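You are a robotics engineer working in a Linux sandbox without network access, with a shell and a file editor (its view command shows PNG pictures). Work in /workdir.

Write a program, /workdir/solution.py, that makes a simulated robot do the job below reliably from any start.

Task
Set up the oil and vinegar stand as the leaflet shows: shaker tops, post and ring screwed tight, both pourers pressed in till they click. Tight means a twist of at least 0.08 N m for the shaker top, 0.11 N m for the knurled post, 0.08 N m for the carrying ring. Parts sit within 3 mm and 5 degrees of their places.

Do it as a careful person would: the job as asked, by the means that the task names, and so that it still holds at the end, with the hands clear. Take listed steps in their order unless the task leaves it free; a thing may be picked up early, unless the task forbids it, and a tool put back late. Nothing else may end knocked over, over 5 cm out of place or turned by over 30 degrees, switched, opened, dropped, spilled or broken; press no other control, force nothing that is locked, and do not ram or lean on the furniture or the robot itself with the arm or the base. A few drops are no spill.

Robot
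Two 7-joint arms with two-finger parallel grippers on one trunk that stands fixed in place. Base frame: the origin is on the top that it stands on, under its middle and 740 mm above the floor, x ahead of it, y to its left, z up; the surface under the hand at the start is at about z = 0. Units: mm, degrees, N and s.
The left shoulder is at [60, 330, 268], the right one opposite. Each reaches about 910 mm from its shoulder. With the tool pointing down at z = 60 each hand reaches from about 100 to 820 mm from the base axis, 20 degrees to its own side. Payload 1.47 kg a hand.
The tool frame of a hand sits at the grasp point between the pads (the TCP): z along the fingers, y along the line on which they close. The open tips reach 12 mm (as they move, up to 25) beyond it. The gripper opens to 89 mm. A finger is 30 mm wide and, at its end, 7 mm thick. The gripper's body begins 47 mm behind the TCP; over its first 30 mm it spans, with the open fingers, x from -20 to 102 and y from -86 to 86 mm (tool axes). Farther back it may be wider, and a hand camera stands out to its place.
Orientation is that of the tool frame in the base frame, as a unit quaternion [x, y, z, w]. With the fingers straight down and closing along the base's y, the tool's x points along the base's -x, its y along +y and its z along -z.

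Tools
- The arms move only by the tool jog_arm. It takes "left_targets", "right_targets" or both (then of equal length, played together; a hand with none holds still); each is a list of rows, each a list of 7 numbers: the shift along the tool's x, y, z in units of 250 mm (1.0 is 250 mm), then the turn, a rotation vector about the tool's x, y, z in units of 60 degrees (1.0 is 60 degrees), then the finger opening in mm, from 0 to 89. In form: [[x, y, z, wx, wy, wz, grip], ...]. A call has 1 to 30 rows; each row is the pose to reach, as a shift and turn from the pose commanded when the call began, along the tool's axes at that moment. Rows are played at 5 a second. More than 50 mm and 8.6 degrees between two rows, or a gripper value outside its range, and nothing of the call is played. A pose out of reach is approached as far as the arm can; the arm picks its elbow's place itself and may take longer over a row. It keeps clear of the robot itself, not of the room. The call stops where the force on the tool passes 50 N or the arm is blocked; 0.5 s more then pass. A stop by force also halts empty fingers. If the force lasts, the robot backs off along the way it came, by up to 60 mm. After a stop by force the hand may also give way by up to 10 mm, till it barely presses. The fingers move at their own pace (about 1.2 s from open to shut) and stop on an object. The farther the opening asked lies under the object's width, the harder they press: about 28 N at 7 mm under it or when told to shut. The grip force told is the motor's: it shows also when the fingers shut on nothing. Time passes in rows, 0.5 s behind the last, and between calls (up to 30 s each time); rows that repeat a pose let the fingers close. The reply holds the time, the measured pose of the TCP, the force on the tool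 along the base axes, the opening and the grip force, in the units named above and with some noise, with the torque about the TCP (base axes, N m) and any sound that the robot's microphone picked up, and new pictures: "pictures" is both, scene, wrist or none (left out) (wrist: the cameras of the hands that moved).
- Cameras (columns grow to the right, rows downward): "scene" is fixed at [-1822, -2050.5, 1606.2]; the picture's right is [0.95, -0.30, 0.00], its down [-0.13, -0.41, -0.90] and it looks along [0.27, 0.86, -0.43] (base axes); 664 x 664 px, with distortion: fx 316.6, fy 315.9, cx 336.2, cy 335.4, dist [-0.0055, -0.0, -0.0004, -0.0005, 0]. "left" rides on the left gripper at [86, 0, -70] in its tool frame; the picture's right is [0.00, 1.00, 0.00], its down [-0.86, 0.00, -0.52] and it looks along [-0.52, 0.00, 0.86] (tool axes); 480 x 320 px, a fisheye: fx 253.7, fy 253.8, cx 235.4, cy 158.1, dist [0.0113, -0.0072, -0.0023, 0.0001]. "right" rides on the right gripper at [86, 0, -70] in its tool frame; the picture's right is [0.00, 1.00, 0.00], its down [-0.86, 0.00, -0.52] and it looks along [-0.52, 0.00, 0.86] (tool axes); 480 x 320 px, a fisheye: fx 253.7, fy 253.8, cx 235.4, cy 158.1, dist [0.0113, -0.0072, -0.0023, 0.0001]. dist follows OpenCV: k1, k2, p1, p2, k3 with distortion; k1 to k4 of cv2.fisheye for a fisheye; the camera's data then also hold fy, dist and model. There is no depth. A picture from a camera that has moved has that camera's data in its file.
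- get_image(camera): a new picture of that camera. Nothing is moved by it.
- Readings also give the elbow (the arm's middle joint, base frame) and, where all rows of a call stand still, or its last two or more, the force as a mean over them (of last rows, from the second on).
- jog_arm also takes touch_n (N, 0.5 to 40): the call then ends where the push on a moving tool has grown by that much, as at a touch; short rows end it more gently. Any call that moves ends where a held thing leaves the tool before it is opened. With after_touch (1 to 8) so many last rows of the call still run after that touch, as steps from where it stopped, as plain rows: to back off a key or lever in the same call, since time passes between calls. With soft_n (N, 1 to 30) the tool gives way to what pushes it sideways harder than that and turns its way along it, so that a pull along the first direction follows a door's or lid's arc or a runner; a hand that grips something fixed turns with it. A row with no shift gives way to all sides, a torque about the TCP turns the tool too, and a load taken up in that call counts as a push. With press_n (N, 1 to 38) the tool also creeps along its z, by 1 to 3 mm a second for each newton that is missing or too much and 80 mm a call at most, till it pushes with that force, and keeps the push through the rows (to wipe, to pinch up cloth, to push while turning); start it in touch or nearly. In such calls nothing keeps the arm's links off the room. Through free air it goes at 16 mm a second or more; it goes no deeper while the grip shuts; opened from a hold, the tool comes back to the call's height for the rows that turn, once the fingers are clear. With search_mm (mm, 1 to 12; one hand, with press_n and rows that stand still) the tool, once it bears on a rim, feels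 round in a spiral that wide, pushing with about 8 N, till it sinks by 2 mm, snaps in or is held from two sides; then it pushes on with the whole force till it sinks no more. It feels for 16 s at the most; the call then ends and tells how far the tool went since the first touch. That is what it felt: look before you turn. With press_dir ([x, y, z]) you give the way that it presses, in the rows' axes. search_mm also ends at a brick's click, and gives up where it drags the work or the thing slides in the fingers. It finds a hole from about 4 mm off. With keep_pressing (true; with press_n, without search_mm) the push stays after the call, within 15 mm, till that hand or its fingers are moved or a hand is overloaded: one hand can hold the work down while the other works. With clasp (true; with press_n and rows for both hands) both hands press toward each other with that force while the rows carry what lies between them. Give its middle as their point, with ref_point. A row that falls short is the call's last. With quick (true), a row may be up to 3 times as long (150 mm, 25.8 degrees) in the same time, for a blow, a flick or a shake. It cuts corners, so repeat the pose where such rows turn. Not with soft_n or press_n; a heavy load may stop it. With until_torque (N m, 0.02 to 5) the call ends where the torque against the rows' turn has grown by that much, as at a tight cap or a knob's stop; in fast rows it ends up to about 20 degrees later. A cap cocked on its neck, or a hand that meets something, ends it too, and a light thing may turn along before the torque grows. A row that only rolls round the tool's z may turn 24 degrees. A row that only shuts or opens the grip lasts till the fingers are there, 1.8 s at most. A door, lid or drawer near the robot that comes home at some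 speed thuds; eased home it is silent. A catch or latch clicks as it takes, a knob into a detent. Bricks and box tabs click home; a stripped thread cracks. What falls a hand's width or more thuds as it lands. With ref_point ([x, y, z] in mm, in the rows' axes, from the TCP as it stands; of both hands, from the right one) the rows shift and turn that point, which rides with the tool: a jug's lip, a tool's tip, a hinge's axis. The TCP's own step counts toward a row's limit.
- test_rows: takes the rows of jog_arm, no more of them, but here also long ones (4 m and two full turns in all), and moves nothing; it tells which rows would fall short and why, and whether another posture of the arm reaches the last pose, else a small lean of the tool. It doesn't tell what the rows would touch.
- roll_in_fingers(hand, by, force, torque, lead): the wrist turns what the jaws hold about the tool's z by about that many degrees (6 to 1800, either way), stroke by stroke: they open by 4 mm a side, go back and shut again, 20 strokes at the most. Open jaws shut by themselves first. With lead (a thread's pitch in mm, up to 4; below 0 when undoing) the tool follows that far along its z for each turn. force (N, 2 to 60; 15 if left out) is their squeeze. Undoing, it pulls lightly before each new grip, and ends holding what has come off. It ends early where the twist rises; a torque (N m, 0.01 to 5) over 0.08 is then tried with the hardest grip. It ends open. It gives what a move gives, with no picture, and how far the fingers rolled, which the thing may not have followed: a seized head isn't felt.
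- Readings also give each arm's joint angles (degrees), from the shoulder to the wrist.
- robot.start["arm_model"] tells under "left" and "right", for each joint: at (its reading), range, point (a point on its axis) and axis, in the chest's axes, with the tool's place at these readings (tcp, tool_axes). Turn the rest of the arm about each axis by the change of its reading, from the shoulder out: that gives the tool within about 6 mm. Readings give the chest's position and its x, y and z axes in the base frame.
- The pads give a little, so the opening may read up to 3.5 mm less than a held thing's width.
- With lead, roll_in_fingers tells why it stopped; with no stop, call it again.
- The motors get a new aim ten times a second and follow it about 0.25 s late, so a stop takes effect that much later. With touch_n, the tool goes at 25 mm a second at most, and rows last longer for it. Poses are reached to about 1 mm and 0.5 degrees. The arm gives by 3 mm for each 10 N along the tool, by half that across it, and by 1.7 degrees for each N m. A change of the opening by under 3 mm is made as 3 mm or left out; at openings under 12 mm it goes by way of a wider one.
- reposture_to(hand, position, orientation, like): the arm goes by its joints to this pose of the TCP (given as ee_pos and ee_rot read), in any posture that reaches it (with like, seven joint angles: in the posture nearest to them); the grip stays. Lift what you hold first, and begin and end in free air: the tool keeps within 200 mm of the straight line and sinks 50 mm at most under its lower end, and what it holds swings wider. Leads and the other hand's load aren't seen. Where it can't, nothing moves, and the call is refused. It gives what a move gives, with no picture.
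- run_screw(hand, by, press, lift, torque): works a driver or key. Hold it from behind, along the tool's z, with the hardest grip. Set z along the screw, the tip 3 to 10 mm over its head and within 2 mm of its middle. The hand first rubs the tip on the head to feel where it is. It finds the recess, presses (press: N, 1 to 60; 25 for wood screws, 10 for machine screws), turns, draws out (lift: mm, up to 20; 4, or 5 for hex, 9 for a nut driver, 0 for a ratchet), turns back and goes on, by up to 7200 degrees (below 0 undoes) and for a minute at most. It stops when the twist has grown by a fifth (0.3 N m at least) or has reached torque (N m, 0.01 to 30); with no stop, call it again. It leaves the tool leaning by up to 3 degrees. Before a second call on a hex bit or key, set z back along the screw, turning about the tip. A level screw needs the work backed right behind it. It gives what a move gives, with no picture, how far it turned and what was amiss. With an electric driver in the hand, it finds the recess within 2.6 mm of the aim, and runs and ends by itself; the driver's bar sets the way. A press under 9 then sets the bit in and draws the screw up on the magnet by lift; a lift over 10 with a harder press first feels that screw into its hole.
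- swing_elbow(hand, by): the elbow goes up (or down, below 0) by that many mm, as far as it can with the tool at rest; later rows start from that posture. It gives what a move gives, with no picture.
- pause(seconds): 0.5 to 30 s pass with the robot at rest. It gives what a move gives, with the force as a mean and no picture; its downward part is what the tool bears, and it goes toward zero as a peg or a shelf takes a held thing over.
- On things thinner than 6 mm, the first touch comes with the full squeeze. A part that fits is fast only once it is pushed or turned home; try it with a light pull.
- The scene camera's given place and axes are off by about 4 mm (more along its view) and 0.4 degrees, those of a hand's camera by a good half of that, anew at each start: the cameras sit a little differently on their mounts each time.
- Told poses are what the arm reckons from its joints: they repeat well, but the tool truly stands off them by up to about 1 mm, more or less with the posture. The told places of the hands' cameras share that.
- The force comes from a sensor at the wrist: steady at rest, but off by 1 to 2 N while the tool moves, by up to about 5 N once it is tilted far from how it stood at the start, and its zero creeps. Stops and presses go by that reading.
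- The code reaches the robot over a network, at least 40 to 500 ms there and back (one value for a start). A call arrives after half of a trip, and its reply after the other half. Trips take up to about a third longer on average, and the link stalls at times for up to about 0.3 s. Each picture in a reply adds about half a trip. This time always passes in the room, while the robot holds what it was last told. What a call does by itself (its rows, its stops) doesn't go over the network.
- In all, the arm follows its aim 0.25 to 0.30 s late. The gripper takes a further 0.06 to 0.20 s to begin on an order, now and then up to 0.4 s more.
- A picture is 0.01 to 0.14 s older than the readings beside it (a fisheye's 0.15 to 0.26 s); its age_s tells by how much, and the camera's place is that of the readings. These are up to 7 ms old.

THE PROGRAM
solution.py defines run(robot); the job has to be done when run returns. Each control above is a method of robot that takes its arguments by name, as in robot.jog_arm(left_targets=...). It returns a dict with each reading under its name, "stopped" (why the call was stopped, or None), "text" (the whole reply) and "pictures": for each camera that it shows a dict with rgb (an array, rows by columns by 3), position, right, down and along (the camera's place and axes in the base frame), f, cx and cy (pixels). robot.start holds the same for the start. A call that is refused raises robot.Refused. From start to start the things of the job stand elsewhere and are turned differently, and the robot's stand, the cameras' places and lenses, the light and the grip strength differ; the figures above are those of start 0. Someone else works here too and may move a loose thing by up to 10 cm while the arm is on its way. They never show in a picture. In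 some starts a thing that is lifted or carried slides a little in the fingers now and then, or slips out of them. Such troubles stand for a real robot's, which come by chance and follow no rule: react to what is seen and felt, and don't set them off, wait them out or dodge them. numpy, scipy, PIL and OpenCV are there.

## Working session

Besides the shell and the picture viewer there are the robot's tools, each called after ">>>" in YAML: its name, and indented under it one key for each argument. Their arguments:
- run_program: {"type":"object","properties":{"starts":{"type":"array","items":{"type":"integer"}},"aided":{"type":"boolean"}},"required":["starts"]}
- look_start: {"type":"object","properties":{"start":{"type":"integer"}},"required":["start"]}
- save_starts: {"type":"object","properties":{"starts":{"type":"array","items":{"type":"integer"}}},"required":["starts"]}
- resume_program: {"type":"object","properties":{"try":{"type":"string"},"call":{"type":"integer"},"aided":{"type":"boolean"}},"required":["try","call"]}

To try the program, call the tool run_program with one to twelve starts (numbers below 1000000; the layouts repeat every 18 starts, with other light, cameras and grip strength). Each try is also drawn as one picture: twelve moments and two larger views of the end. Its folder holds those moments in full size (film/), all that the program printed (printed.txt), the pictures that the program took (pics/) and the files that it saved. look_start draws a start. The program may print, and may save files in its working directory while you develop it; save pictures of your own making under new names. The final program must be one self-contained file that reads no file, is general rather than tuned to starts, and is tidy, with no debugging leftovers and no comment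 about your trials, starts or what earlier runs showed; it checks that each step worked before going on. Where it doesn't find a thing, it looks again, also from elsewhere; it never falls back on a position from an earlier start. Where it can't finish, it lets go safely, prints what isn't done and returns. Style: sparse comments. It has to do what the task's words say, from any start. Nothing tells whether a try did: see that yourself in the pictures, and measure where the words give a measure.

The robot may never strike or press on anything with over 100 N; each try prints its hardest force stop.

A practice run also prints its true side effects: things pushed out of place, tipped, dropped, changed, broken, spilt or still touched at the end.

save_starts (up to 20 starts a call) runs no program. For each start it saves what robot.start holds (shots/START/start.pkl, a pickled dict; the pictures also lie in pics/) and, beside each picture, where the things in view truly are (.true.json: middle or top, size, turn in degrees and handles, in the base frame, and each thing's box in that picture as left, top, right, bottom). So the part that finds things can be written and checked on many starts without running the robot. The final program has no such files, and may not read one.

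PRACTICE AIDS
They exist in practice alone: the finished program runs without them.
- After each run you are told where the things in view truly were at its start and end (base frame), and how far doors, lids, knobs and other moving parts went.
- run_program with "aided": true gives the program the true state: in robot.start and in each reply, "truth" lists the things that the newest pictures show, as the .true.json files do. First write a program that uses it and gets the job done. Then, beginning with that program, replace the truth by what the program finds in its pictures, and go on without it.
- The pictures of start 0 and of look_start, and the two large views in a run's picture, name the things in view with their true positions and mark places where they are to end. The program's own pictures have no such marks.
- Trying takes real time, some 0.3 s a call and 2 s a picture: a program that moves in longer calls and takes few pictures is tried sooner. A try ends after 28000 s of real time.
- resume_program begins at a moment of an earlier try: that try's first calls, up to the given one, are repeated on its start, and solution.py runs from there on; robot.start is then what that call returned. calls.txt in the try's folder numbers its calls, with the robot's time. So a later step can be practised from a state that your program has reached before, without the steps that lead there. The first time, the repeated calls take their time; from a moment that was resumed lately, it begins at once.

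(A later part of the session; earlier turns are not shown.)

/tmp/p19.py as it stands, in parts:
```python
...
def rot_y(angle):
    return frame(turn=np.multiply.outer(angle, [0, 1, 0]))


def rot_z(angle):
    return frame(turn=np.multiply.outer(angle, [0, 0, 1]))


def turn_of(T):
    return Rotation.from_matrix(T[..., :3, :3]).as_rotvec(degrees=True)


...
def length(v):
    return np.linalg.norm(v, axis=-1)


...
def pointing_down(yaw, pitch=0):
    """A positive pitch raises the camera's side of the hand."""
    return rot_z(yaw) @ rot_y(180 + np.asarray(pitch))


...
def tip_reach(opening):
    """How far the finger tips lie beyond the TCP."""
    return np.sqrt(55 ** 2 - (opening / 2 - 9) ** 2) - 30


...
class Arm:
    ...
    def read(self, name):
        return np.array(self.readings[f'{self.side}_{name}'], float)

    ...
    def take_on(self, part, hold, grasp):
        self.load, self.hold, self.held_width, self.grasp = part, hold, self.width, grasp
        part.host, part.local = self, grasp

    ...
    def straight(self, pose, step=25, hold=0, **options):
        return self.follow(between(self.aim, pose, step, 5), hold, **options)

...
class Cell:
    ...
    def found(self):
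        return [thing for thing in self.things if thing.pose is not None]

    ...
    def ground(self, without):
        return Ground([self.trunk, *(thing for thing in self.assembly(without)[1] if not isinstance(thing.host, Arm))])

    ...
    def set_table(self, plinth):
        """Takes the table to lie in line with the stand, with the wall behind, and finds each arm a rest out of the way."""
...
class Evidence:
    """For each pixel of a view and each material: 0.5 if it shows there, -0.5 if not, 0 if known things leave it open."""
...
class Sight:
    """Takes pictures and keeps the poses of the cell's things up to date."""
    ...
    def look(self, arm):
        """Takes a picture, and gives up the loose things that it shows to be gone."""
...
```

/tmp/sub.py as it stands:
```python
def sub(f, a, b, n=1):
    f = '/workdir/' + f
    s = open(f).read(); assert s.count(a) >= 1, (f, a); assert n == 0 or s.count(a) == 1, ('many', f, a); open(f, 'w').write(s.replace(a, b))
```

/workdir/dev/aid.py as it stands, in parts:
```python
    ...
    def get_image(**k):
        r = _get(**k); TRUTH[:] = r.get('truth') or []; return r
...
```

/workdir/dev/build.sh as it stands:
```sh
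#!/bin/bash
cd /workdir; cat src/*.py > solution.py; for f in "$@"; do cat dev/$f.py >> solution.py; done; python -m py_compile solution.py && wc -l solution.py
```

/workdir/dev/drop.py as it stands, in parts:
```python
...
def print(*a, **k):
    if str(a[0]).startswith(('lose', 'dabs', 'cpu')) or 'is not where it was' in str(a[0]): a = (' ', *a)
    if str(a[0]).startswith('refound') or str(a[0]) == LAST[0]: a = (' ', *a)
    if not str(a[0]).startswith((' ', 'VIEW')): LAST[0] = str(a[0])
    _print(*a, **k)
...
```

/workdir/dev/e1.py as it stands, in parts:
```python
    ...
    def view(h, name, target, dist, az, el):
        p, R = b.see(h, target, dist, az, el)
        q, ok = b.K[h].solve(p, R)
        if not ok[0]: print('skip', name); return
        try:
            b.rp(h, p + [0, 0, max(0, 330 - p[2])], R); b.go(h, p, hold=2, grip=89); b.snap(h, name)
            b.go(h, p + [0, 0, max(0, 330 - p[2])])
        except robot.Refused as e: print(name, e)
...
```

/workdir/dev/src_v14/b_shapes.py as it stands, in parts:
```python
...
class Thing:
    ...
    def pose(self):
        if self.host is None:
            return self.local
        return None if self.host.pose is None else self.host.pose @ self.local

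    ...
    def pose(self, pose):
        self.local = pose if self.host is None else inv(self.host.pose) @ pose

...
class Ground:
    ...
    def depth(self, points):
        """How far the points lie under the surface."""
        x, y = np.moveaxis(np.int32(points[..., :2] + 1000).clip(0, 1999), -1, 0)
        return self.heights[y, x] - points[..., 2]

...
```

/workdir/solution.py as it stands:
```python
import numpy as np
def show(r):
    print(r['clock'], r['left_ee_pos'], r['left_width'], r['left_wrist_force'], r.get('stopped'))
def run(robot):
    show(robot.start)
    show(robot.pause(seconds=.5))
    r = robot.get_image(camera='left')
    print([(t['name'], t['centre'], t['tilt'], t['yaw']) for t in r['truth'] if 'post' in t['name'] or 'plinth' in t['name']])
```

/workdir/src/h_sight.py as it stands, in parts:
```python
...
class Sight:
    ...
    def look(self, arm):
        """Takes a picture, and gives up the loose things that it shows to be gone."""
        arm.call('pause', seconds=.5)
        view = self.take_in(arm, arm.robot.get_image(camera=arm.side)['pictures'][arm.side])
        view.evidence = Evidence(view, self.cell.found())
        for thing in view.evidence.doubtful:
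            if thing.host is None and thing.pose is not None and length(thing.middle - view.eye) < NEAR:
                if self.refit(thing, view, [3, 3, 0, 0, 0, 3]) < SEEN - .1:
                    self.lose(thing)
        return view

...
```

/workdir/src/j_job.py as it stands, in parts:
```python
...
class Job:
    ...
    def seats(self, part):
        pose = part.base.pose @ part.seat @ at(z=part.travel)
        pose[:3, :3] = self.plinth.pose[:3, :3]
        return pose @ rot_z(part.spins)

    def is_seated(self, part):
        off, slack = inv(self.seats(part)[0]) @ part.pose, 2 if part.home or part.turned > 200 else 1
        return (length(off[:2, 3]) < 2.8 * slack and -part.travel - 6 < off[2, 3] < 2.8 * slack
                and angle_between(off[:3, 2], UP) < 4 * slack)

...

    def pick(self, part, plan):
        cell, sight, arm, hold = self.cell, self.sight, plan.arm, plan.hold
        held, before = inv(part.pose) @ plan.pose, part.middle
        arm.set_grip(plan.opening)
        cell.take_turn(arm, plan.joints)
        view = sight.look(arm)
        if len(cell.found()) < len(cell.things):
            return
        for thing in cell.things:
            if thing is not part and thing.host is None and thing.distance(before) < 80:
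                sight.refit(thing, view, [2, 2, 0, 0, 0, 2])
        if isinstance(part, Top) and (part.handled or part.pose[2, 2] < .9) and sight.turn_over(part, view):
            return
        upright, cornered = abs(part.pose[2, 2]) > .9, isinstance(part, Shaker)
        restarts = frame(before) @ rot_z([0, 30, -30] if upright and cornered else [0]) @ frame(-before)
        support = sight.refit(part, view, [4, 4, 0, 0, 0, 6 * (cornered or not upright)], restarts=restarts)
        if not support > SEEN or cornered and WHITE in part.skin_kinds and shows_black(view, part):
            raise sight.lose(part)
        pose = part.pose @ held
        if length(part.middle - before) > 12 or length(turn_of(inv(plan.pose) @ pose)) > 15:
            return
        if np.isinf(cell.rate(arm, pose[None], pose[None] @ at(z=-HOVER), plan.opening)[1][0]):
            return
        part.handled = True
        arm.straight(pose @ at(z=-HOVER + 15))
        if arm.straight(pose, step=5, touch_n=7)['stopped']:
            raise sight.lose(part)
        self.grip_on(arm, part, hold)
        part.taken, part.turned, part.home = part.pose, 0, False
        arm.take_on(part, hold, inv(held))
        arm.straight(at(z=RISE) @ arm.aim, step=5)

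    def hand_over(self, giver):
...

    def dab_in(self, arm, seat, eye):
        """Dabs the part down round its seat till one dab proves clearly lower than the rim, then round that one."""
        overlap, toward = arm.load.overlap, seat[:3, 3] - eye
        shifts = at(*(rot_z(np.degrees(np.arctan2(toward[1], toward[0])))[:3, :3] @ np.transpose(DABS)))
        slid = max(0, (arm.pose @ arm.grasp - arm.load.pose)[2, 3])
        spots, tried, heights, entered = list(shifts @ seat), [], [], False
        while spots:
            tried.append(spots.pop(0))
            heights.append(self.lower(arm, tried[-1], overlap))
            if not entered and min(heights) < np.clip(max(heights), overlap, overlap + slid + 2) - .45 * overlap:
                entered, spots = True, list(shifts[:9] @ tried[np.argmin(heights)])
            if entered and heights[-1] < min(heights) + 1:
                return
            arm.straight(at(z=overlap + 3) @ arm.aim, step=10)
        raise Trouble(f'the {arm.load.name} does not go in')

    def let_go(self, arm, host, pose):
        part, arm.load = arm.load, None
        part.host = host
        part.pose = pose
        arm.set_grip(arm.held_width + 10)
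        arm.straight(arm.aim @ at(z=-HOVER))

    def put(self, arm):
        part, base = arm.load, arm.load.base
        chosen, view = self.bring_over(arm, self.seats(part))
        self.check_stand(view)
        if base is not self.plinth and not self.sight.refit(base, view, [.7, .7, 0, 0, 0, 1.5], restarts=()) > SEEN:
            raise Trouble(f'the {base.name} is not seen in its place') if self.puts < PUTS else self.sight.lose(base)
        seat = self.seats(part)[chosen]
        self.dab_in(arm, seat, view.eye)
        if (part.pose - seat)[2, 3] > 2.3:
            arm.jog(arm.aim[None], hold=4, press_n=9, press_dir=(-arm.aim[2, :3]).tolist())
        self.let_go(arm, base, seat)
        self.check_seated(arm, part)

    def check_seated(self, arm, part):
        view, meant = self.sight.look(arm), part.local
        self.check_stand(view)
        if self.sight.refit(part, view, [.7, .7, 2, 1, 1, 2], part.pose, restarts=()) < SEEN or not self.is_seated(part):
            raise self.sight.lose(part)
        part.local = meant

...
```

```bash
cd /workdir && cp dev/solution_v20.py solution.py; python - <<'EOF'
import glob, re
for f in sorted(glob.glob('runs/*/log.txt')):
    if int(f[5:8]) < 55: continue
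    seq = []; cur = None
    for l in open(f):
        if l.startswith('VIEW'): cur = None
        m = re.match(r'  dab (.*) h (\S+) fit (\S+)', l)
        if m:
            if cur is None: cur = [m[1], []]; seq.append(cur)
            cur[1].append((float(m[2]), float(m[3])))
    for n, hs in seq:
        if len(hs) > 1 or abs(hs[0][0] - hs[0][1]) > 2.5 or abs(hs[0][0]) > 2.5: print(f[5:-8], n, hs[:12])
EOF
grep -B6 -A4 "dab knurled post\|dab shaker top\|dab carrying" runs/098_start137/log.txt | sed 's/ q \[[^]]*\]//' | cut -c1-170
```

```text
055_start74 knurled post [(5.1, 1.6), (5.2, 1.7), (13.4, 9.9), (13.3, 9.8)]
055_start74 knurled post [(5.4, 2.1), (5.4, 2.1), (5.3, 2.0), (13.8, 10.5), (13.4, 10.1)]
055_start74 knurled post [(2.8, -3.2)]
055_start74 knurled post [(5.3, 3.0), (5.4, 3.1), (5.5, 3.1), (13.6, 11.2), (5.3, 2.9)]
055_start74 vinegar bottle [(3.7, 3.3)]
055_start74 pourer [(8.4, 10.3), (-0.4, 1.5)]
056_start72 pepper shaker [(10.9, 11.1), (15.6, 15.8), (0.2, 0.4)]
056_start74 salt shaker [(18.4, 15.5), (18.2, 15.3), (18.3, 15.4), (18.3, 15.4), (18.3, 15.4), (18.3, 15.4), (18.4, 15.5), (18.4, 15.5), (18.2, 15.3), (18.3, 15.4), (18.4, 15.4), (18.4, 15.5)]
056_start74 salt shaker [(21.4, 19.4), (21.1, 19.1), (21.1, 19.1), (21.2, 19.2), (21.1, 19.1), (21.1, 19.1), (17.3, 15.3), (21.0, 19.0), (21.1, 19.1), (20.9, 18.9), (21.2, 19.2), (21.1, 19.1)]
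056_start74 pepper shaker [(11.6, 10.2), (16.6, 15.2), (0.9, -0.5)]
056_start74 shaker top [(2.9, 10.5), (2.5, 10.1)]
056_start74 vinegar bottle [(2.6, 4.5)]
057_start74 salt shaker [(2.8, 0.7)]
057_start74 knurled post [(4.9, 0.6), (5.2, 0.9), (13.2, 8.9), (5.0, 0.7)]
058_start76 pepper shaker [(10.5, 10.6), (15.7, 15.8), (0.4, 0.5)]
058_start76 knurled post [(2.5, -0.1)]
058_start77 pepper shaker [(12.1, 11.2), (16.5, 15.6), (1.4, 0.5)]
058_start79 salt shaker [(4.6, 1.4)]
058_start79 pepper shaker [(4.6, 5.0)]
058_start81 shaker top [(-2.4, 1.8)]
058_start81 vinegar bottle [(6.0, 0.0)]
060_start84 salt shaker [(3.1, 1.4)]
060_start84 carrying ring [(4.3, 3.9), (4.4, 4.0), (6.6, 6.2), (4.7, 4.3), (0.4, 0.0)]
062_start1 pepper shaker [(11.8, 11.9), (15.8, 15.9), (0.7, 0.8)]
062_start2 shaker top [(2.6, 2.5)]
062_start3 shaker top [(2.6, 3.3)]
062_start4 shaker top [(39.2, 39.2)]
066_start6 pepper shaker [(3.5, 1.9)]
067_start11 pepper shaker [(11.6, 12.4), (15.5, 16.3), (0.9, 1.7)]
067_start6 salt shaker [(2.7, 0.6)]
067_start6 shaker top [(4.6, 6.0), (4.3, 5.7), (3.7, 5.1), (3.9, 5.4), (4.0, 5.4), (4.1, 5.5), (4.1, 5.5), (3.6, 5.0), (3.9, 5.3), (4.1, 5.5), (3.1, 4.6), (4.1, 5.5)]
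067_start6 shaker top [(2.0, 8.2)]
067_start6 shaker top [(3.9, 5.4), (3.9, 5.4), (3.7, 5.2), (4.1, 5.6), (3.9, 5.4), (3.8, 5.3), (3.7, 5.2), (3.5, 5.0), (3.8, 5.3), (3.8, 5.3), (3.8, 5.3), (3.8, 5.3)]
067_start6 shaker top [(3.6, 5.1), (4.0, 5.5), (3.4, 4.9), (3.8, 5.3), (3.9, 5.4), (3.7, 5.2), (3.9, 5.4), (3.8, 5.3), (3.8, 5.3), (3.6, 5.1), (3.8, 5.3), (3.8, 5.3)]
067_start6 shaker top [(3.8, 5.3), (3.6, 5.1), (3.4, 4.9), (3.5, 5.0), (3.7, 5.2), (3.7, 5.2), (3.6, 5.1), (3.7, 5.2), (3.8, 5.3), (3.5, 5.0), (3.5, 5.0), (3.5, 5.0)]
067_start6 carrying ring [(4.6, 4.6)]
067_start6 oil bottle [(19.6, 19.7), (2.5, 2.6)]
067_start7 carrying ring [(8.8, 7.4), (8.7, 7.3), (8.6, 7.2), (8.8, 7.4), (3.4, 2.0)]
067_start7 oil bottle [(20.8, 20.8), (20.9, 20.9), (20.3, 20.3), (21.1, 21.1), (20.9, 20.9), (21.1, 21.1), (21.3, 21.3), (20.3, 20.4), (20.5, 20.6), (21.0, 21.1), (2.2, 2.3)]
067_start8 pepper shaker [(10.8, 10.6), (0.2, 0.1)]
067_start8 shaker top [(1.3, -6.4)]
067_start8 shaker top [(11.6, 9.4), (11.6, 9.3), (11.4, 9.1), (11.5, 9.3), (11.6, 9.4), (11.7, 9.5), (11.6, 9.4), (11.5, 9.3), (11.4, 9.2), (11.6, 9.4), (11.6, 9.4), (11.7, 9.5)]
067_start8 shaker top [(11.9, 8.4), (11.9, 8.4), (11.8, 8.3), (11.9, 8.4), (11.9, 8.4), (11.7, 8.2), (12.0, 8.5), (11.6, 8.1), (11.9, 8.4), (12.1, 8.6), (11.9, 8.4), (11.8, 8.4)]
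067_start8 shaker top [(10.9, 11.3), (10.8, 11.2), (10.7, 11.0), (10.6, 10.9), (10.8, 11.1), (10.5, 10.9), (10.8, 11.1), (10.7, 11.1), (11.1, 11.4), (10.5, 10.8), (10.4, 10.8), (10.7, 11.0)]
067_start9 pepper shaker [(12.0, 12.0), (16.2, 16.2), (1.1, 1.1)]
068_start11 pepper shaker [(14.1, 13.0), (16.0, 14.9), (11.6, 10.5), (11.5, 10.4), (16.2, 15.1), (16.1, 15.0), (16.0, 14.9), (0.4, -0.7)]
068_start11 vinegar bottle [(23.8, 23.6), (23.2, 23.0), (23.9, 23.7), (23.8, 23.6), (24.0, 23.8), (4.3, 4.1)]
068_start12 salt shaker [(3.4, 3.4)]
068_start12 pepper shaker [(-4.0, -0.4)]
068_start6 salt shaker [(3.3, 0.7)]
068_start6 oil bottle [(18.8, 18.2), (18.3, 17.8), (18.8, 18.2), (18.7, 18.2), (18.8, 18.2), (18.4, 17.8), (18.7, 18.1), (18.9, 18.3), (19.0, 18.4), (18.4, 17.8), (19.1, 18.5), (18.4, 17.8)]
068_start6 oil bottle [(18.7, 18.4), (18.4, 18.1), (18.7, 18.5), (18.7, 18.4), (18.8, 18.5), (18.4, 18.2), (18.9, 18.7), (18.7, 18.5), (19.0, 18.7), (18.3, 18.1), (20.1, 19.8), (19.1, 18.9)]
068_start6 oil bottle [(19.4, 19.1), (19.3, 18.9), (19.6, 19.3), (19.5, 19.2), (19.6, 19.2), (19.3, 19.0), (19.6, 19.3), (20.1, 19.8), (20.0, 19.7), (18.8, 18.4), (20.0, 19.7), (19.5, 19.1)]
068_start6 oil bottle [(11.6, -4.7)]
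068_start6 oil bottle [(3.9, 3.5)]
068_start8 pepper shaker [(11.7, 11.8), (16.0, 16.1), (0.8, 0.9)]
068_start8 shaker top [(14.8, 12.3), (14.5, 12.0), (14.5, 12.0), (8.9, 6.3), (9.0, 6.5), (9.0, 6.5), (8.7, 6.2), (8.5, 6.0), (8.5, 6.0), (8.5, 6.0), (8.2, 5.7), (8.4, 5.8)]
068_start8 shaker top [(8.3, 8.6), (8.3, 8.6), (8.5, 8.8), (8.5, 8.8), (8.4, 8.7), (9.2, 9.5), (9.1, 9.4), (8.9, 9.2), (9.2, 9.5), (9.3, 9.6), (8.9, 9.2), (9.0, 9.3)]
068_start8 shaker top [(8.9, 4.7), (8.9, 4.7), (8.9, 4.7), (9.1, 4.9), (8.8, 4.6), (8.8, 4.6), (8.8, 4.7), (8.6, 4.4), (8.7, 4.5), (8.7, 4.6), (8.7, 4.5), (9.1, 4.9)]
068_start8 shaker top [(3.1, -1.1)]
068_start8 knurled post [(9.7, 9.5), (9.6, 9.4), (9.6, 9.4), (1.4, 1.2)]
068_start8 oil bottle [(-4.7, -4.7)]
068_start8 vinegar bottle [(20.5, 20.8), (20.3, 20.6), (20.5, 20.8), (20.6, 20.9), (20.7, 21.0), (20.6, 20.9), (20.1, 20.4), (20.8, 21.1), (20.9, 21.2), (1.4, 1.8)]
068_start9 salt shaker [(15.4, 6.3), (15.6, 6.5), (15.3, 6.2), (15.4, 6.3), (15.2, 6.0), (15.6, 6.4), (15.5, 6.4), (15.2, 6.1), (14.9, 5.7), (15.3, 6.1), (14.3, 5.1), (15.4, 6.2)]
069_start12 pepper shaker [(11.9, 10.1), (16.7, 14.9), (1.0, -0.7)]
069_start12 knurled post [(20.6, 20.1), (10.8, 10.3), (20.1, 19.7), (10.5, 10.1), (10.8, 10.3), (10.7, 10.2), (10.6, 10.1), (10.6, 10.1), (10.4, 9.9), (7.8, 7.3), (10.4, 9.9), (7.4, 6.9)]
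069_start12 knurled post [(7.3, 8.3), (-0.7, 0.3)]
069_start14 oil bottle [(3.9, 3.9)]
069_start14 vinegar bottle [(2.6, 2.4)]
069_start15 salt shaker [(11.6, 12.1), (12.6, 13.1), (0.5, 1.0)]
069_start15 carrying ring [(3.9, 3.9)]
069_start15 oil bottle [(3.1, 2.8)]
070_start6 salt shaker [(3.8, 0.9)]
070_start6 pepper shaker [(3.7, 2.2)]
071_start10 knurled post [(4.7, 1.4)]
071_start10 knurled post [(7.3, 7.1), (7.6, 7.3), (5.5, 5.5), (4.8, 4.6), (5.2, 5.0), (3.9, 3.8)]
071_start12 carrying ring [(4.0, 1.9), (5.5, 3.4), (9.4, 7.3), (3.3, 1.2)]
071_start12 vinegar bottle [(19.1, 20.3), (19.3, 20.5), (18.9, 20.1), (19.1, 20.3), (19.0, 20.2), (19.2, 20.4), (19.3, 20.5), (19.0, 20.2), (19.1, 20.3), (19.2, 20.4), (18.6, 19.8), (19.4, 20.6)]
071_start17 salt shaker [(4.5, 4.5)]
071_start17 salt shaker [(6.0, 5.1)]
071_start3 salt shaker [(10.8, 11.6), (12.6, 13.4), (-0.5, 0.3)]
071_start3 knurled post [(5.3, 3.5), (5.6, 3.8), (5.6, 3.8), (5.6, 3.8), (5.8, 4.0), (13.9, 12.1), (14.0, 12.2), (13.8, 12.0), (5.8, 4.0)]
092_start119 pepper shaker [(11.7, 10.6), (16.1, 15.0), (0.9, -0.2)]
094_start119 pepper shaker [(10.9, 10.7), (16.1, 15.9), (0.7, 0.5)]
    fit shaker top 0.79 moved [-0.1 -0.5  0.1] [-2.5 -0.6 -0. ] truth [193.0, -24.0, 109.0] -148.0 0 err [ 0.3 -0.8  0.5]
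    fit plinth 0.76 moved [-0.6  0.  -0.5] [ 0.   0.  -0.1] truth [251.0, -32.0, 20.0] -45.0 0 err [-0.5  0.7 18. ]
    fit salt shaker 0.85 moved [ 0.4 -0.2  0. ] [ 0.   0.  -0.5] truth [194.0, -25.0, 49.0] 135.0 0 err [-0.8  0.  -0.5]
  128 l jog2  [193.7 -25.4 116.2] w 32.8 F [ 0.1  0.  -0.2] Tz -0.01  
  129 l jog2 {'touch_n': 7} [193.7 -25.2 108.9] w 32.8 F [0.4 0.1 0.1] Tz 0.00  
  131 l jog13 {'touch_n': 5} [193.6 -26.3 101.4] w 32.8 F [ 0.8 -0.8  0.6] Tz 0.00 row 9 (left hand): the force on the tool changed by as much as was asked; t 
  dab shaker top h 1.9 fit 2.0
  132 l jog1  [193.4 -25.9 100.9] w 42.4 F [ 0.3 -0.1 -0.1] Tz 0.00  
  134 l jog3  [194.1 -27.9 161.7] w 42.4 F [ 0.1 -0.3  0. ] Tz -0.01  
VIEW 15 check_seated left cpu 14
    fit plinth 0.8 moved [-0.4 -0.2 -0.3] [ 0.   0.  -0.3] truth [251.0, -32.0, 20.0] -45.0 0 err [-0.8  0.5 24. ]
--
    fit shaker top 0.67 moved [ 0.6 -1.2 -1.9] [-10.2  -5.9  -0. ] truth [257.0, -88.0, 109.0] 38.0 0 err [ -4.    5.7 -12.7]
    fit plinth 0.86 moved [ 0.6 -0.9 -0.2] [ 0.   0.  -0.3] truth [251.0, -32.0, 20.0] -45.0 0 err [ 0.1  0.1 22.3]
    fit pepper shaker 0.75 moved [0.3 0.2 0. ] [ 0.   0.  -0.1] truth [258.0, -89.0, 49.0] -45.0 0 err [-0.1 -0.5 -0.3]
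  191 r jog2  [258.6 -89.9 116.3] w 32.8 F [ 0.4 -0.2  0. ] Tz 0.01  
  192 r jog2 {'touch_n': 7} [258.5 -89.6 109.1] w 32.8 F [ 0.6  0.  -0.4] Tz 0.01  
  194 r jog13 {'touch_n': 5} [258.5 -90.2 100.7] w 32.5 F [-0.1 -0.1  0.8] Tz 0.01 row 8 (right hand): the force on the tool changed by as much as was asked;  
  dab shaker top h 0.9 fit 1.5
  196 r jog1  [258.4 -90.2 100.7] w 42.9 F [0.2 0.  0.4] Tz 0.01  
  197 r jog3  [260.1 -92.8 160.9] w 42.9 F [0.6 0.2 0.2] Tz 0.01  
VIEW 20 check_seated right cpu 17
    fit plinth 0.86 moved [ 0.4  0.1 -0.2] [ 0.   0.  -0.1] truth [251.0, -32.0, 20.0] -45.0 0 err [ 0.5  0.2 24.1]
--
VIEW 24 bring_over right cpu 19
    fit knurled post 0.77 moved [0.8 0.7 0.3] [ 0.4 -0.3 -0. ] truth [260.0, -23.0, 127.0] 0.0 0 err [ 0.3  0.  -0.2]
    fit plinth 0.84 moved [-0.7  0.6 -0.3] [0.  0.  0.3] truth [251.0, -32.0, 20.0] -45.0 0 err [-0.6  0.6 22.2]
  250 r jog2  [258.7 -22.2 177. ] w 19.5 F [ 0.3 -0.4 -1.7] Tz 0.01  
  251 r jog2 {'touch_n': 7} [258.7 -22.5 170.4] w 19.5 F [ 0.9 -0.1 -1.6] Tz 0.01  
  254 r jog14 {'touch_n': 5} [259.6 -23.  157.9] w 19.5 F [ 0.9  0.2 -2.5] Tz 0.00 row 10 (right hand): the force on the tool changed by as much as was asked; 
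  dab knurled post h 0.3 fit 0.6
  255 r jog1  [259.6 -22.9 158. ] w 29.1 F [ 0.5 -0.1  0.3] Tz 0.01  
  256 r jog3  [258.7 -22.5 218.3] w 29.1 F [0.5 0.1 0.5] Tz 0.00  
VIEW 25 check_seated right cpu 20
    fit plinth 0.84 moved [-0.1  0.7 -0.1] [ 0.   0.  -0.2] truth [251.0, -32.0, 20.0] -45.0 0 err [-0.7  1.4 61.6]
--
    fit carrying ring 0.86 moved [ 0.1 -0.3 -0.4] [ 0.1 -0.5  0. ] truth [260.0, -22.0, 213.0] 1.0 1 err [-1.  -0.2 -1.3]
    fit plinth 0.78 moved [-0.7 -1.   0. ] [ 0.   0.  -0.3] truth [251.0, -32.0, 20.0] -45.0 0 err [-0.9  0.6 59.8]
    fit knurled post 0.75 moved [ 0.1 -0.   0. ] [ 0.  0. -0.] truth [260.0, -23.0, 90.0] 1.0 0 err [-1.3  0.  -0.2]
  339 l jog2  [259.1  -1.  202.9] w 40.8 F [ 0.9 -1.2 -0.7] Tz -0.15  
  340 l jog2 {'touch_n': 7} [258.6  -1.1 196.6] w 40.8 F [ 1.3 -0.8 -0.6] Tz -0.20  
  343 l jog13 {'touch_n': 5} [259.2  -1.7 185.1] w 40.8 F [ 0.8 -0.9 -0.3] Tz -0.17 row 11 (left hand): the force on the tool changed by as much as was asked;  
  dab carrying ring h 0.3 fit -0.1
  344 l jog1  [259.2  -1.8 185.2] w 50.7 F [ 1.2 -1.3  0.1] Tz -0.18  
  345 l jog3  [259.7  58.6 184.7] w 50.7 F [ 1.4 -1.1  0. ] Tz -0.22  
VIEW 30 check_seated left cpu 23
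    fit plinth 0.89 moved [ 0.4  0.2 -0. ] [0.  0.  0.2] truth [251.0, -32.0, 20.0] -45.0 0 err [-0.5  0.8 66. ]
```

```bash
cd /workdir && sed -n '/^class Ground/,$p' src/b_shapes.py src/d_view.py | head -40; cat > /tmp/e.py <<'EOF'
exec(open('/tmp/sub.py').read())
sub('src/j_job.py', '''    def pick(self, part, plan):
''', '''    def is_caught(self, arm, view):
        """Whether the part in the hand withstands a light pull, as it does once its thread has taken."""
        start = arm.aim
        arm.straight(at(z=4) @ start, step=2, hold=2)
        caught = arm.read('wrist_force')[2] < view.force[2] - 5
        if caught:
            arm.straight(start, step=2)
        return caught

    def pick(self, part, plan):
''')
sub('src/j_job.py', '''        pose = part.pose @ held
        if length(part.middle - before) > 12 or length(turn_of(inv(plan.pose) @ pose)) > 15:
''', '''        pose, seat = part.pose @ held, self.seats(part)[0]
        if length(part.middle - before) > 12 or length(turn_of(inv(plan.pose) @ pose)) > 15 or self.is_seated(part):
''')
sub('src/j_job.py', '''        part.taken, part.turned, part.home = part.pose, 0, False
        arm.take_on(part, hold, inv(held))
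        arm.straight(at(z=RISE) @ arm.aim, step=5)
''', '''        part.taken, sunk = part.pose, cell.ground(part).depth(part.pose[:3, 3]).clip(0, 20)
        arm.take_on(part, hold, inv(held))
        if part.turns and length((part.taken - seat)[:3, 3]) < 30 and self.is_caught(arm, view):
            self.let_go(arm, part.base, seat)
            return self.check_seated(arm, part)
        part.turned, part.home = 0, False
        arm.straight(at(z=RISE + sunk) @ arm.aim, step=5)
''')
sub('src/j_job.py', '''    def dab_in(self, arm, seat, eye):
        """Dabs the part down round its seat till one dab proves clearly lower than the rim, then round that one."""
        overlap, toward = arm.load.overlap, seat[:3, 3] - eye
''', '''    def dab_in(self, arm, seat, view):
        """Dabs the part down round its seat till one dab proves clearly lower than the rim, then round that one."""
        overlap, toward = arm.load.overlap, seat[:3, 3] - view.eye
''')
sub('src/j_job.py', '''            if entered and heights[-1] < min(heights) + 1:
                return
''', '''            if entered and heights[-1] < min(heights) + 1 or arm.load.turns and self.is_caught(arm, view):
                return
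''')
sub('src/j_job.py', "self.dab_in(arm, seat, view.eye)", "self.dab_in(arm, seat, view)")
sub('src/h_sight.py', "        view.evidence = Evidence(view, self.cell.found())\n", "        view.evidence, view.force = Evidence(view, self.cell.found()), arm.read('wrist_force')\n")
EOF
python /tmp/e.py; sed -n '/^class View/,/def project/p' src/d_view.py; cat runs/102_start157/pics/196_left.json
```

```text
class Ground:
    """The table with things on it, as a map of heights."""

    def __init__(self, things):
        self.heights = np.zeros((2000, 2000), np.float32)
        for points in sorted((p for thing in things for p in apply(thing.pose, thing.shell)), key=lambda p: p[:, 2].max()):
            cv2.fillConvexPoly(self.heights, cv2.convexHull(np.int32(points[:, :2] + 1000)), points[:, 2].max())

    def depth(self, points):
        """How far the points lie under the surface."""
        x, y = np.moveaxis(np.int32(points[..., :2] + 1000).clip(0, 1999), -1, 0)
        return self.heights[y, x] - points[..., 2]

    def settle(self, thing, poses):
        return at(z=self.depth(apply(poses, thing.skin)).max(-1) + 1) @ poses


def tip_reach(opening):
    """How far the finger tips lie beyond the TCP."""
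    return np.sqrt(55 ** 2 - (opening / 2 - 9) ** 2) - 30


FINGER_ENDS = [slab(-15.35, 14.15, side * 44.9 + .4, side * 52.5 + .4, -6.4, 11.6, FINGER) for side in (1, -1)]


def hand_solids(opening):
    tip, y = tip_reach(opening), opening / 2
    return [slab(-22, 22, -50, 50, -120, -42)] + [solid for side in (1, -1) for solid in (
        slab(-16.5, 16.5, side * (y - .5), side * (y + 12), tip - 50, tip + 1),
        slab(-20, 20, side * (y + 1), side * (y + 44), tip - 110, tip - 42))]


def hand_balls(opening):
    tip, y = tip_reach(opening), opening / 2
    finger = [[x, y + 3.5, tip - 3.5, 3.5] for x in (-12, 0, 12)]
    finger += [[x, y + 6.5, tip - dz, 7] for x in (-9, 9) for dz in (18, 32, 46)]
    finger += [[0, y + 12, tip - 58, 15], [0, y + 31, tip - 73, 16], [0, 30, -68, 24], [0, 22, -110, 32]]
    body = [[0, 0, -68, 24], [-38, 0, -101, 24], [88, 0, -80, 24], [58, 0, -110, 18], [0, 0, -155, 48],
            [0, 0, -205, 42], [0, 0, -250, 45]]
    return np.vstack([finger, np.multiply(finger, [1, -1, 1, 1]), body])
class View:
    """One fisheye picture, with the camera's pose and the things that stood in its way."""

    def __init__(self, picture, pose, blockers=()):
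        self.pose, self.blockers = pose, blockers
        self.focal, self.centre = np.array([picture['f'], picture['fy']]), np.array([picture['cx'], picture['cy']])
        self.lens = np.r_[picture['dist'][::-1], 1]
        self.image = 130 * np.log(cv2.GaussianBlur(np.asarray(picture['rgb'], np.float32), (0, 0), .6) + 30)

    @property
    def eye(self):
        return self.pose[:3, 3]

    def project(self, points):
{"position": [223.5, -144.9, 260.4], "right": [-1.0, 0.0036, -0.0032], "down": [0.0014, 0.8567, 0.5158], "along": [0.0046, 0.5157, -0.8567], "f": 253.7, "cx": 235.4, "cy": 158.1, "fy": 253.8, "dist": [0.0113, -0.0072, -0.0023, 0.0001], "model": "fisheye", "age_s": 0.177}
```

```bash
cd /workdir && cat > dev/r157.py <<'EOF'

START = [('plinth', 216, -66.6, 20, -45, 0), ('leaflet', 459, 169, 133, -48, 0), ('block', 405, -187, 10, -44, 0), ('oil bottle', 262, 123, 58, 0, 0), ('vinegar bottle', -20, 135, 58, 0, 0)]
def fold_arms(self):
    cell = self.cell; by = {t.name: t for t in cell.things}; arm = cell.arms[0]
    for n, x, y, z, yaw, _ in START: by[n].pose = at(x, y, 0) @ rot_z(yaw) @ by[n].rests[0]
    for p in self.parts[:4]: p.host, p.local, p.home, p.handled = p.base, p.seat.copy(), True, True
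    for p, (x, y, yaw) in zip(self.parts[8:], ((497, -317, -149), (526, -223, -51))): p.pose = at(x, y, 11) @ rot_z(yaw + 180) @ rot_y(90) @ at(z=-31)
    self.parts[5].pose = at(305, 17, 7) @ rot_z(-70 - 90) @ rot_y(98) @ rot_z(90) @ at(z=-28.3)
    cell.set_table(cell.things[0].pose)
    post = self.parts[4]; post.handled = True
    self.parts = self.parts[:NPARTS]
    if arm.width < 30:
        hold = post.holds[0]; arm.grip = 0
        held = hold.spot @ pointing_down(0) @ at(z=hold.depth - tip_reach(hold.width))
        arm.take_on(post, hold, inv(held)); post.taken = at(368, -148, 5)
        if arm.pose[2, 3] < 180:
            view = self.sight.look(arm); print('in touch', view.force); view.force = np.array([1, -1, -4.5])
            print('caught', self.is_caught(arm, view))
            self.let_go(arm, post.base, self.seats(post)[0]); self.check_seated(arm, post)
    else:
        t = [t for t in TR if 'post' in t['name']][0]; print([(t['name'], t['centre'], t['yaw']) for t in TR if 'post' in t['name'] or 'plinth' in t['name']])
        post.pose = at(*t['centre'][:2], 24)
        if MODE == 1:
            _is = Job.is_seated
            import sys
            Job.is_seated = lambda s, p: sys._getframe(1).f_code.co_name == 'check_seated' and _is(s, p)
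Job.fold_arms = fold_arms
_cal = Sight.calibrate
def calibrate(self, arm, picture):
    if arm.width > 80: _cal(self, arm, picture)
    else: self.mounts[arm] = self.told[arm]
Sight.calibrate = calibrate
_run2 = run; TR = []; MODE = 1; NPARTS = 5
def run(robot):
    robot.start.update(robot.pause(seconds=1))
    rs = {s: robot.get_image(camera=s) for s in HANDS}; TR[:] = rs['left']['truth']
    robot.start['pictures'] = {s: rs[s]['pictures'][s] for s in HANDS}
    _run2(robot)
EOF
dev/build.sh aid r157
```

```text
2071 solution.py
```

>>> resume_program:
  try: "102_start157"
  call: 164
  aided: true

```text
start 157: the program ran to its end; ended at 755 s after 382 calls; force stops 0; side effects: none; picture: runs/105_start157/film.png
truly, at the start (base frame, mm): salt shaker middle [71.0, -115.0, 29.0], turned -7.0 degrees; pepper shaker middle [142.0, 210.0, 29.0], turned 162.0 degrees; oil bottle middle [262.0, 123.0, 58.0], turned 99.0 degrees; vinegar bottle middle [-20.0, 135.0, 58.0], turned 20.0 degrees; shaker top middle [250.0, -260.0, 9.0], turned 142.0 degrees; shaker top middle [442.0, -91.0, 9.0], turned 167.0 degrees; knurled post middle [368.0, -148.0, 75.0], turned -45.0 degrees; carrying ring middle [305.0, 17.0, 7.0], turned -70.0 degrees; pourer middle [497.0, -317.0, 11.0], turned -149.0 degrees; pourer middle [526.0, -223.0, 11.0], turned -51.0 degrees; leaflet middle [459.0, 169.0, 133.0], turned -48.0 degrees; fittings block middle [410.0, -191.0, 10.0], turned -45.0 degrees; marble plinth middle [216.0, -67.0, 20.0], turned -45.0 degrees; water glass middle [859.0, -159.0, 45.0], turned -20.0 degrees
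truly, at the end (base frame, mm): salt shaker middle [159.0, -61.0, 49.0], turned 45.0 degrees; pepper shaker middle [222.0, -124.0, 49.0], turned -136.0 degrees; oil bottle middle [262.0, 123.0, 58.0], turned 99.0 degrees; vinegar bottle middle [-20.0, 135.0, 58.0], turned 20.0 degrees; shaker top middle [222.0, -124.0, 77.0], turned -24.0 degrees; shaker top middle [159.0, -61.0, 77.0], turned -5.0 degrees; knurled post middle [225.0, -59.0, 90.0], turned -178.0 degrees; carrying ring middle [305.0, 17.0, 7.0], turned -70.0 degrees; pourer middle [497.0, -317.0, 11.0], turned -149.0 degrees; pourer middle [526.0, -223.0, 11.0], turned -51.0 degrees; meze plate middle [124.0, 576.0, 10.0], turned -70.0 degrees
1 dabs knurled post 12
1 the knurled post does not go in
2 dabs knurled post 23
2 the knurled post does not go in
3 dabs knurled post 23
3 the knurled post does not go in
4 lose knurled post in set_down [362.9 -37.5  74.8] truth [380.0, -28.0, 98.0] -125.0 20 err [-17.1  -9.5 -23.2]
8 refound knurled post 4 0.92 [342.7 -53.2  34.6] 70.0 truth [343.0, -53.0, 33.0] -120.0 70 err [-0.3 -0.2  1.6]
10 dabs knurled post 2
14 The stand is set up.
14 cpu 12.653963723
```

>>> resume_program:
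  try: "102_start157"
  call: 220
  aided: true

```text
start 157: the program ran to its end; ended at 406 s after 51 calls; force stops 0; side effects: none; picture: runs/106_start157/film.png
truly, at the start (base frame, mm): salt shaker middle [71.0, -115.0, 29.0], turned -7.0 degrees; pepper shaker middle [142.0, 210.0, 29.0], turned 162.0 degrees; oil bottle middle [262.0, 123.0, 58.0], turned 99.0 degrees; vinegar bottle middle [-20.0, 135.0, 58.0], turned 20.0 degrees; shaker top middle [250.0, -260.0, 9.0], turned 142.0 degrees; shaker top middle [442.0, -91.0, 9.0], turned 167.0 degrees; knurled post middle [368.0, -148.0, 75.0], turned -45.0 degrees; carrying ring middle [305.0, 17.0, 7.0], turned -70.0 degrees; pourer middle [497.0, -317.0, 11.0], turned -149.0 degrees; pourer middle [526.0, -223.0, 11.0], turned -51.0 degrees; leaflet middle [459.0, 169.0, 133.0], turned -48.0 degrees; fittings block middle [410.0, -191.0, 10.0], turned -45.0 degrees; marble plinth middle [216.0, -67.0, 20.0], turned -45.0 degrees; water glass middle [859.0, -159.0, 45.0], turned -20.0 degrees
truly, at the end (base frame, mm): salt shaker middle [172.0, -49.0, 49.0], turned 47.0 degrees; pepper shaker middle [236.0, -111.0, 49.0], turned -133.0 degrees; oil bottle middle [262.0, 123.0, 58.0], turned 99.0 degrees; vinegar bottle middle [-20.0, 135.0, 58.0], turned 20.0 degrees; shaker top middle [236.0, -111.0, 77.0], turned -21.0 degrees; shaker top middle [172.0, -49.0, 77.0], turned -3.0 degrees; knurled post middle [237.0, -45.0, 90.0], turned -50.0 degrees; carrying ring middle [305.0, 17.0, 7.0], turned -70.0 degrees; pourer middle [497.0, -317.0, 11.0], turned -149.0 degrees; pourer middle [526.0, -223.0, 11.0], turned -51.0 degrees; meze plate middle [124.0,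 576.0, 10.0], turned -70.0 degrees
0 [('knurled post', [237.0, -45.0, 94.0], -57.0), ('marble plinth', [229.0, -54.0, 20.0], -43.0)]
5 The stand is set up.
5 cpu 3.5266379490000004
```

```bash
cd /workdir && sed 's/ q \[[^]]*\]//; s/(left hand): the force.*//' runs/106_start157/log.txt | cut -c1-150 | head -24; echo; grep "VIEW\|fit \|dab" runs/105_start157/log.txt | cut -c1-150 | sed 's/  dab knurled post//' | awk '/^ h/{printf "%s/%s ", $2, $4; next}{print}' | head -40;  sed 's/ q \[[^]]*\]//; s/(left hand): the force.*//' runs/105_start157/log.txt | cut -c1-120 | grep -v "fit .* moved" | head -30
```

```text
    cal 0.59 [-1.3 -0.5  2.1]
    cal 0.58 [-1.3 -0.5  2.1]
    cal 0.58 [-1.3 -0.5  2.1]
[('knurled post', [237.0, -45.0, 94.0], -57.0), ('marble plinth', [229.0, -54.0, 20.0], -43.0)]
  322 l jog1  [ 190.5 -122.9  265.1] w 46.4 F [-0.2  0.  -0.2] Tz 0.01  
  323 l rep  [237.  -44.  217.8] w 46.4 F [ 0.  -0.1 -0.2] Tz 0.01  
VIEW 1 pick left cpu 1
    fit plinth 0.28 moved [-3.  -4.2  0. ] [0.  0.  0.9] truth [229.0, -54.0, 20.0] -43.0 0 err [-16.  -16.8  22.5]
    fit plinth 0.84 moved [13.6 11.9 -0. ] [0.  0.  1.6] truth [229.0, -54.0, 20.0] -43.0 0 err [ 0.6 -0.7 22.5]
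    fit knurled post 0.81 moved [ 0.6 -0.1  0. ] [0. 0. 0.] truth [237.0, -45.0, 94.0] -57.0 0 err [ 0.6 -0.1 -0.2]
  326 l jog1  [237.2 -45.4 202.7] w 46.4 F [-0.1 -0.2 -0.5] Tz 0.01  
  328 l jog9 {'touch_n': 7} [237.2 -45.1 157.4] w 46.4 F [ 0.1 -0.1 -0.3] Tz 0.01  
  330 l jog1  [237.2 -45.  157.5] w 20.0 F [ 0.3  0.  -0.6] Tz 0.01  
  331 l jog4  [237.2 -44.8 157.5] w 20.0 F [ 2.1 -3.9 -9. ] Tz 0.01  
  333 l jog2  [237.2 -44.9 157.5] w 20.0 F [ 0.6 -0.8 -0.4] Tz 0.00  
  335 l jog1  [237.3 -45.  157.6] w 30.1 F [-0.1 -0.1 -0.2] Tz 0.01  
  336 l jog3  [237.7 -44.9 217.7] w 30.1 F [ 0.1 -0.4 -0.3] Tz 0.01  
VIEW 2 check_seated left cpu 1
    fit plinth 0.84 moved [-0.4  0.4 -0.2] [ 0.   0.  -0.2] truth [229.0, -54.0, 20.0] -43.0 0 err [ 0.3 -0.4 61.5]
    fit knurled post 0.84 moved [ 0.1 -0.  -0.2] [-0.3 -0.2 -0. ] truth [237.0, -45.0, 94.0] -57.0 0 err [ 0.5 -0.4 -0.7]
  339 l jog1  [237.4 -44.8 218.2] w 30.1 F [ 0.2 -0.1 -0.3] Tz 0.01  
  341 l rep  [238.  -44.9 217.8] w 30.1 F [ 0.  -0.3 -0.2] Tz 0.01  
  343 l rep  [237.5 -45.7 217.6] w 30.1 F [-0.3 -0.3 -0.2] Tz 0.00  
VIEW 3 reach_down left cpu 2

VIEW 1 bring_over left cpu 0
    fit knurled post 0.47 moved [ 0.9  0.5 -2.6] [ 0.3 -0.3 -0. ] truth [225.0, -58.0, 112.0] -56.0 1 err [ 0.2 -0.2 11.3]
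    fit knurled post 0.74 moved [ 1.1  5.4 -7.1] [ 0.4 -0.5  0. ] truth [225.0, -58.0, 112.0] -56.0 1 err [ 0.3 -3.3  3.9]
    fit knurled post 0.75 moved [ 1.1  6.2 -1.4] [-0.3 -0.4  0. ] truth [225.0, -58.0, 112.0] -56.0 1 err [ 0.3 -1.7  1.5]
    fit knurled post 0.76 moved [ 1.1 -1.8 -9.4] [-0.3 -0.5  0. ] truth [225.0, -58.0, 112.0] -56.0 1 err [ 0.3 -1.7  1.6]
    fit knurled post 0.74 moved [ 1.1 -1.1 -3.5] [-0.9 -0.4  0. ] truth [225.0, -58.0, 112.0] -56.0 1 err [ 0.3 -0.3 -0.5]
    fit knurled post 0.78 moved [  1.1  -9.4 -10.5] [-0.5 -0.4  0. ] truth [225.0, -58.0, 112.0] -56.0 1 err [ 0.3 -1.1  0.5]
    fit knurled post 0.73 moved [ 1.  -7.8 -7.6] [-2.3 -0.3  0. ] truth [225.0, -58.0, 112.0] -56.0 1 err [ 0.3  2.8 -4.7]
    fit plinth 0.7 moved [ 0.2 -0.6 -0.3] [ 0.   0.  -0.1] truth [216.0, -67.0, 20.0] -45.0 0 err [ 0.2 -0.2 22.2]
14.8/1.3 15.0/1.5 23.1/9.6 23.0/9.5 23.2/9.7 23.3/9.8 23.3/9.8 23.1/9.6 23.1/9.6 23.3/9.8 23.4/9.9 23.1/9.6 dabs knurled post 12
VIEW 2 bring_over left cpu 1
    fit knurled post 0.59 moved [-1.7  5.2 -2.9] [2.7 0.9 0. ] truth [223.0, -54.0, 112.0] -41.0 4 err [ 0.8 -2.4 10.6]
    fit knurled post 0.42 moved [-2.   9.7 -3. ] [ 3.1  0.7 -0. ] truth [223.0, -54.0, 112.0] -41.0 4 err [ 2.3 -6.1  7.4]
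    fit knurled post 0.58 moved [-3.4 11.9 -2.5] [ 2.2  0.7 -0. ] truth [223.0, -54.0, 112.0] -41.0 4 err [ 0.9 -2.9  0. ]
    fit knurled post 0.67 moved [-2.4  7.7 -7.3] [4.  1.2 0. ] truth [223.0, -54.0, 112.0] -41.0 4 err [ 0.5 -1.6  3.1]
    fit knurled post 0.74 moved [-3.   9.9 -4.2] [4.  1.2 0. ] truth [223.0, -54.0, 112.0] -41.0 4 err [-0.1  0.7 -1.8]
    fit knurled post 0.75 moved [ -1.    2.2 -12.4] [3.8 1.2 0. ] truth [223.0, -54.0, 112.0] -41.0 4 err [-0.1  0.8 -2. ]
    fit knurled post 0.59 moved [-0.4 -0.1  0.4] [0.5 0.3 0. ] truth [223.0, -54.0, 112.0] -41.0 4 err [-0.7  2.7  3. ]
    fit plinth 0.68 moved [ 0.7  1.  -0.3] [0.  0.  0.1] truth [216.0, -67.0, 20.0] -45.0 0 err [ 0.8  0.8 22.2]
23.3/20.2 23.1/20.0 23.1/20.0 23.2/20.1 23.1/20.0 11.1/8.0 10.8/7.7 10.7/7.5 10.9/7.8 10.8/7.7 10.8/7.7 10.5/7.4 10.6/7.4 10.4/7.3 10.5/7.4 10.4/7.3 10.6/7.5 10.3/7.2 10.4/7.2 10.1/7.0 10.2/7.1 10.2/7.1 10.7/7.6 dabs knurled post 23
VIEW 3 bring_over left cpu 2
    fit knurled post 0.22 moved [-3.7 -2.8 -0.4] [-1.4  1.7 -0. ] truth [234.0, -49.0, 113.0] -100.0 11 err [-9.8 -9.7 12.4]
    fit knurled post 0.27 moved [ 2.4  2.  -4.6] [ 0.1 -0.1  0. ] truth [234.0, -49.0, 113.0] -100.0 11 err [-11.5 -12.5   5.3]
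    fit knurled post 0.31 moved [ 3.8  3.2 -2.1] [-0.8  0.7 -0. ] truth [234.0, -49.0, 113.0] -100.0 11 err [ -9.2 -10.2  -0.3]
    fit knurled post 0.2 moved [-10.2  -9.6   1. ] [-5.2  5.3 -0. ] truth [234.0, -49.0, 113.0] -100.0 11 err [-11.9 -12.   10.3]
    fit knurled post 0.32 moved [ 1.5  0.9 -4.2] [ 0.  -0.2 -0. ] truth [234.0, -49.0, 113.0] -100.0 11 err [-6.9 -7.8 -2.4]
    fit knurled post 0.5 moved [10.5 11.   2.6] [ 2.9 -2.8  0. ] truth [234.0, -49.0, 113.0] -100.0 11 err [ 4.6  4.4 12.2]
    fit knurled post 0.26 moved [-6.7 -6.4 -0.2] [-3.2  3.2 -0. ] truth [234.0, -49.0, 113.0] -100.0 11 err [-5.3 -5.5  1.5]
    fit plinth 0.73 moved [ 0.   0.1 -0.4] [0.  0.  0.2] truth [216.0, -67.0, 20.0] -45.0 0 err [ 0.9  0.8 22.1]
22.4/20.2 22.4/20.4 22.0/19.8 22.0/19.9 21.7/19.7 21.7/19.5 9.0/7.0 9.0/7.0 9.2/7.0 8.9/6.9 8.9/6.9 8.9/6.6 8.4/6.3 8.3/6.2 8.3/6.2 8.5/6.4 8.2/6.2 8.3/6.1 8.1/5.9 8.0/6.0 8.2/5.8 7.8/5.6 7.8/5.6 dabs knurled post 23
VIEW 4 bring_over left cpu 3
    fit knurled post 0.14 moved [ 2.2  1.1 -0.9] [ 0.5 -1.1 -0. ] truth [380.0, -28.0, 98.0] -125.0 20 err [-16.6  -8.9   8.5]
    fit knurled post 0.18 moved [-3.9 -1.4 -0.9] [-0.3  1.   0. ] truth [380.0, -28.0, 98.0] -125.0 20 err [-27.7 -13.    5.4]
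    fit knurled post 0.2 moved [15.9  5.7  4.5] [ 2.7 -7.6 -0. ] truth [380.0, -28.0, 98.0] -125.0 20 err [-18.3  -9.7   2.2]
    fit knurled post 0.16 moved [ 3.9  1.9 -1. ] [ 0.3 -0.5 -0. ] truth [380.0, -28.0, 98.0] -125.0 20 err [-14.2  -7.9   5.3]
    fit knurled post 0.25 moved [ 9.9  3.1 -1.2] [ 1.7 -5.2 -0. ] truth [380.0, -28.0, 98.0] -125.0 20 err [-13.8  -8.4  -3.1]
    fit knurled post 0.14 moved [-4.8 -1.7  1. ] [-0.9  2.7  0. ] truth [380.0, -28.0, 98.0] -125.0 20 err [-11.5  -7.3   7.3]
    fit knurled post 0.22 moved [-1.1 -0.  -0.4] [-0.   0.1  0. ] truth [380.0, -28.0, 98.0] -125.0 20 err [-10.8  -6.7  -2.1]
4.0/4.0 VIEW 5 search left cpu 4
VIEW 6 search left cpu 5
  252 l rep  [224.8 -58.1 190.2] w 19.5 F [ 0.1 -0.5 -2.3] Tz 0.01  
VIEW 1 bring_over left cpu 0
  254 l jog1  [225.5 -58.6 190.9] w 19.5 F [-0.1 -0.1 -2.2] Tz 0.00  
  255 l jog2 {'touch_n': 7} [224.5 -58.5 183.5] w 19.5 F [-0.1 -0.4 -2.4] Tz 0.01  
  258 l jog14 {'touch_n': 5} [224.5 -59.4 172.5] w 19.5 F [ 0.2 -0.9 -2.7] Tz 0.00 row 10 
  dab knurled post h 14.8 fit 1.3
  259 l jog4  [224.9 -58.6 176.7] w 19.5 F [-0.2 -0.3 -2.2] Tz 0.01  
  260 l jog2  [224.8 -58.6 187.2] w 19.5 F [-0.1 -0.1 -2.3] Tz 0.01  
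  261 l jog1  [224.7 -59.8 190.9] w 19.5 F [-0.1 -0.1 -2.5] Tz 0.00  
  262 l jog2 {'touch_n': 7} [225.4 -59.3 183.2] w 19.5 F [-0.1 -0.4 -2.4] Tz 0.00  
  265 l jog14 {'touch_n': 5} [224.8 -59.6 172.7] w 19.5 F [ 0.3 -0.4 -2.6] Tz 0.00 row 11 
  dab knurled post h 15.0 fit 1.5
  266 l jog4  [225.1 -60.2 176.4] w 19.5 F [-0.2 -0.3 -2.3] Tz 0.00  
  267 l jog2  [224.6 -59.8 187.5] w 19.5 F [ 0.1 -0.2 -2.2] Tz 0.01  
  268 l jog1  [224.  -57.2 190.5] w 19.5 F [-0.2 -0.1 -2.5] Tz 0.01  
  269 l jog2 {'touch_n': 7} [224.5 -57.1 183.6] w 19.5 F [-0.3 -0.2 -2.3] Tz 0.01  
  271 l jog14 {'touch_n': 5} [224.9 -57.3 180.8] w 19.5 F [ 0.  -0.3 -2.3] Tz 0.01 row 5 
  dab knurled post h 23.1 fit 9.6
  272 l jog5  [224.8 -57.5 184.8] w 19.5 F [ 0.  -0.4 -2.1] Tz 0.00  
  273 l jog2  [224.8 -57.7 195.2] w 19.5 F [ 0.  -0.2 -2.3] Tz 0.00  
  274 l jog1  [224.6 -58.6 190.5] w 19.5 F [ 0.1 -0.1 -2.5] Tz 0.01  
  275 l jog2 {'touch_n': 7} [224.6 -59.  183.6] w 19.5 F [-0.2  0.  -2.2] Tz 0.02  
  277 l jog14 {'touch_n': 5} [224.6 -59.3 180.7] w 19.5 F [ 0.3 -0.3 -2.3] Tz 0.01 row 5 
  dab knurled post h 23.0 fit 9.5
  278 l jog4  [224.5 -58.7 184.6] w 19.5 F [ 0.  -0.5 -2.3] Tz 0.01  
  279 l jog2  [224.8 -58.7 195.4] w 19.5 F [ 0.6 -0.1 -2.4] Tz 0.00  
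  280 l jog1  [224.7 -60.2 190.4] w 19.5 F [ 0.2 -0.3 -2.1] Tz 0.00  
  281 l jog2 {'touch_n': 7} [224.8 -59.6 183.4] w 19.5 F [ 0.  -0.1 -2.3] Tz 0.01  
  283 l jog14 {'touch_n': 5} [224.7 -60.  180.9] w 19.5 F [ 0.1 -0.2 -2.3] Tz 0.01 row 6 
  dab knurled post h 23.2 fit 9.7
```

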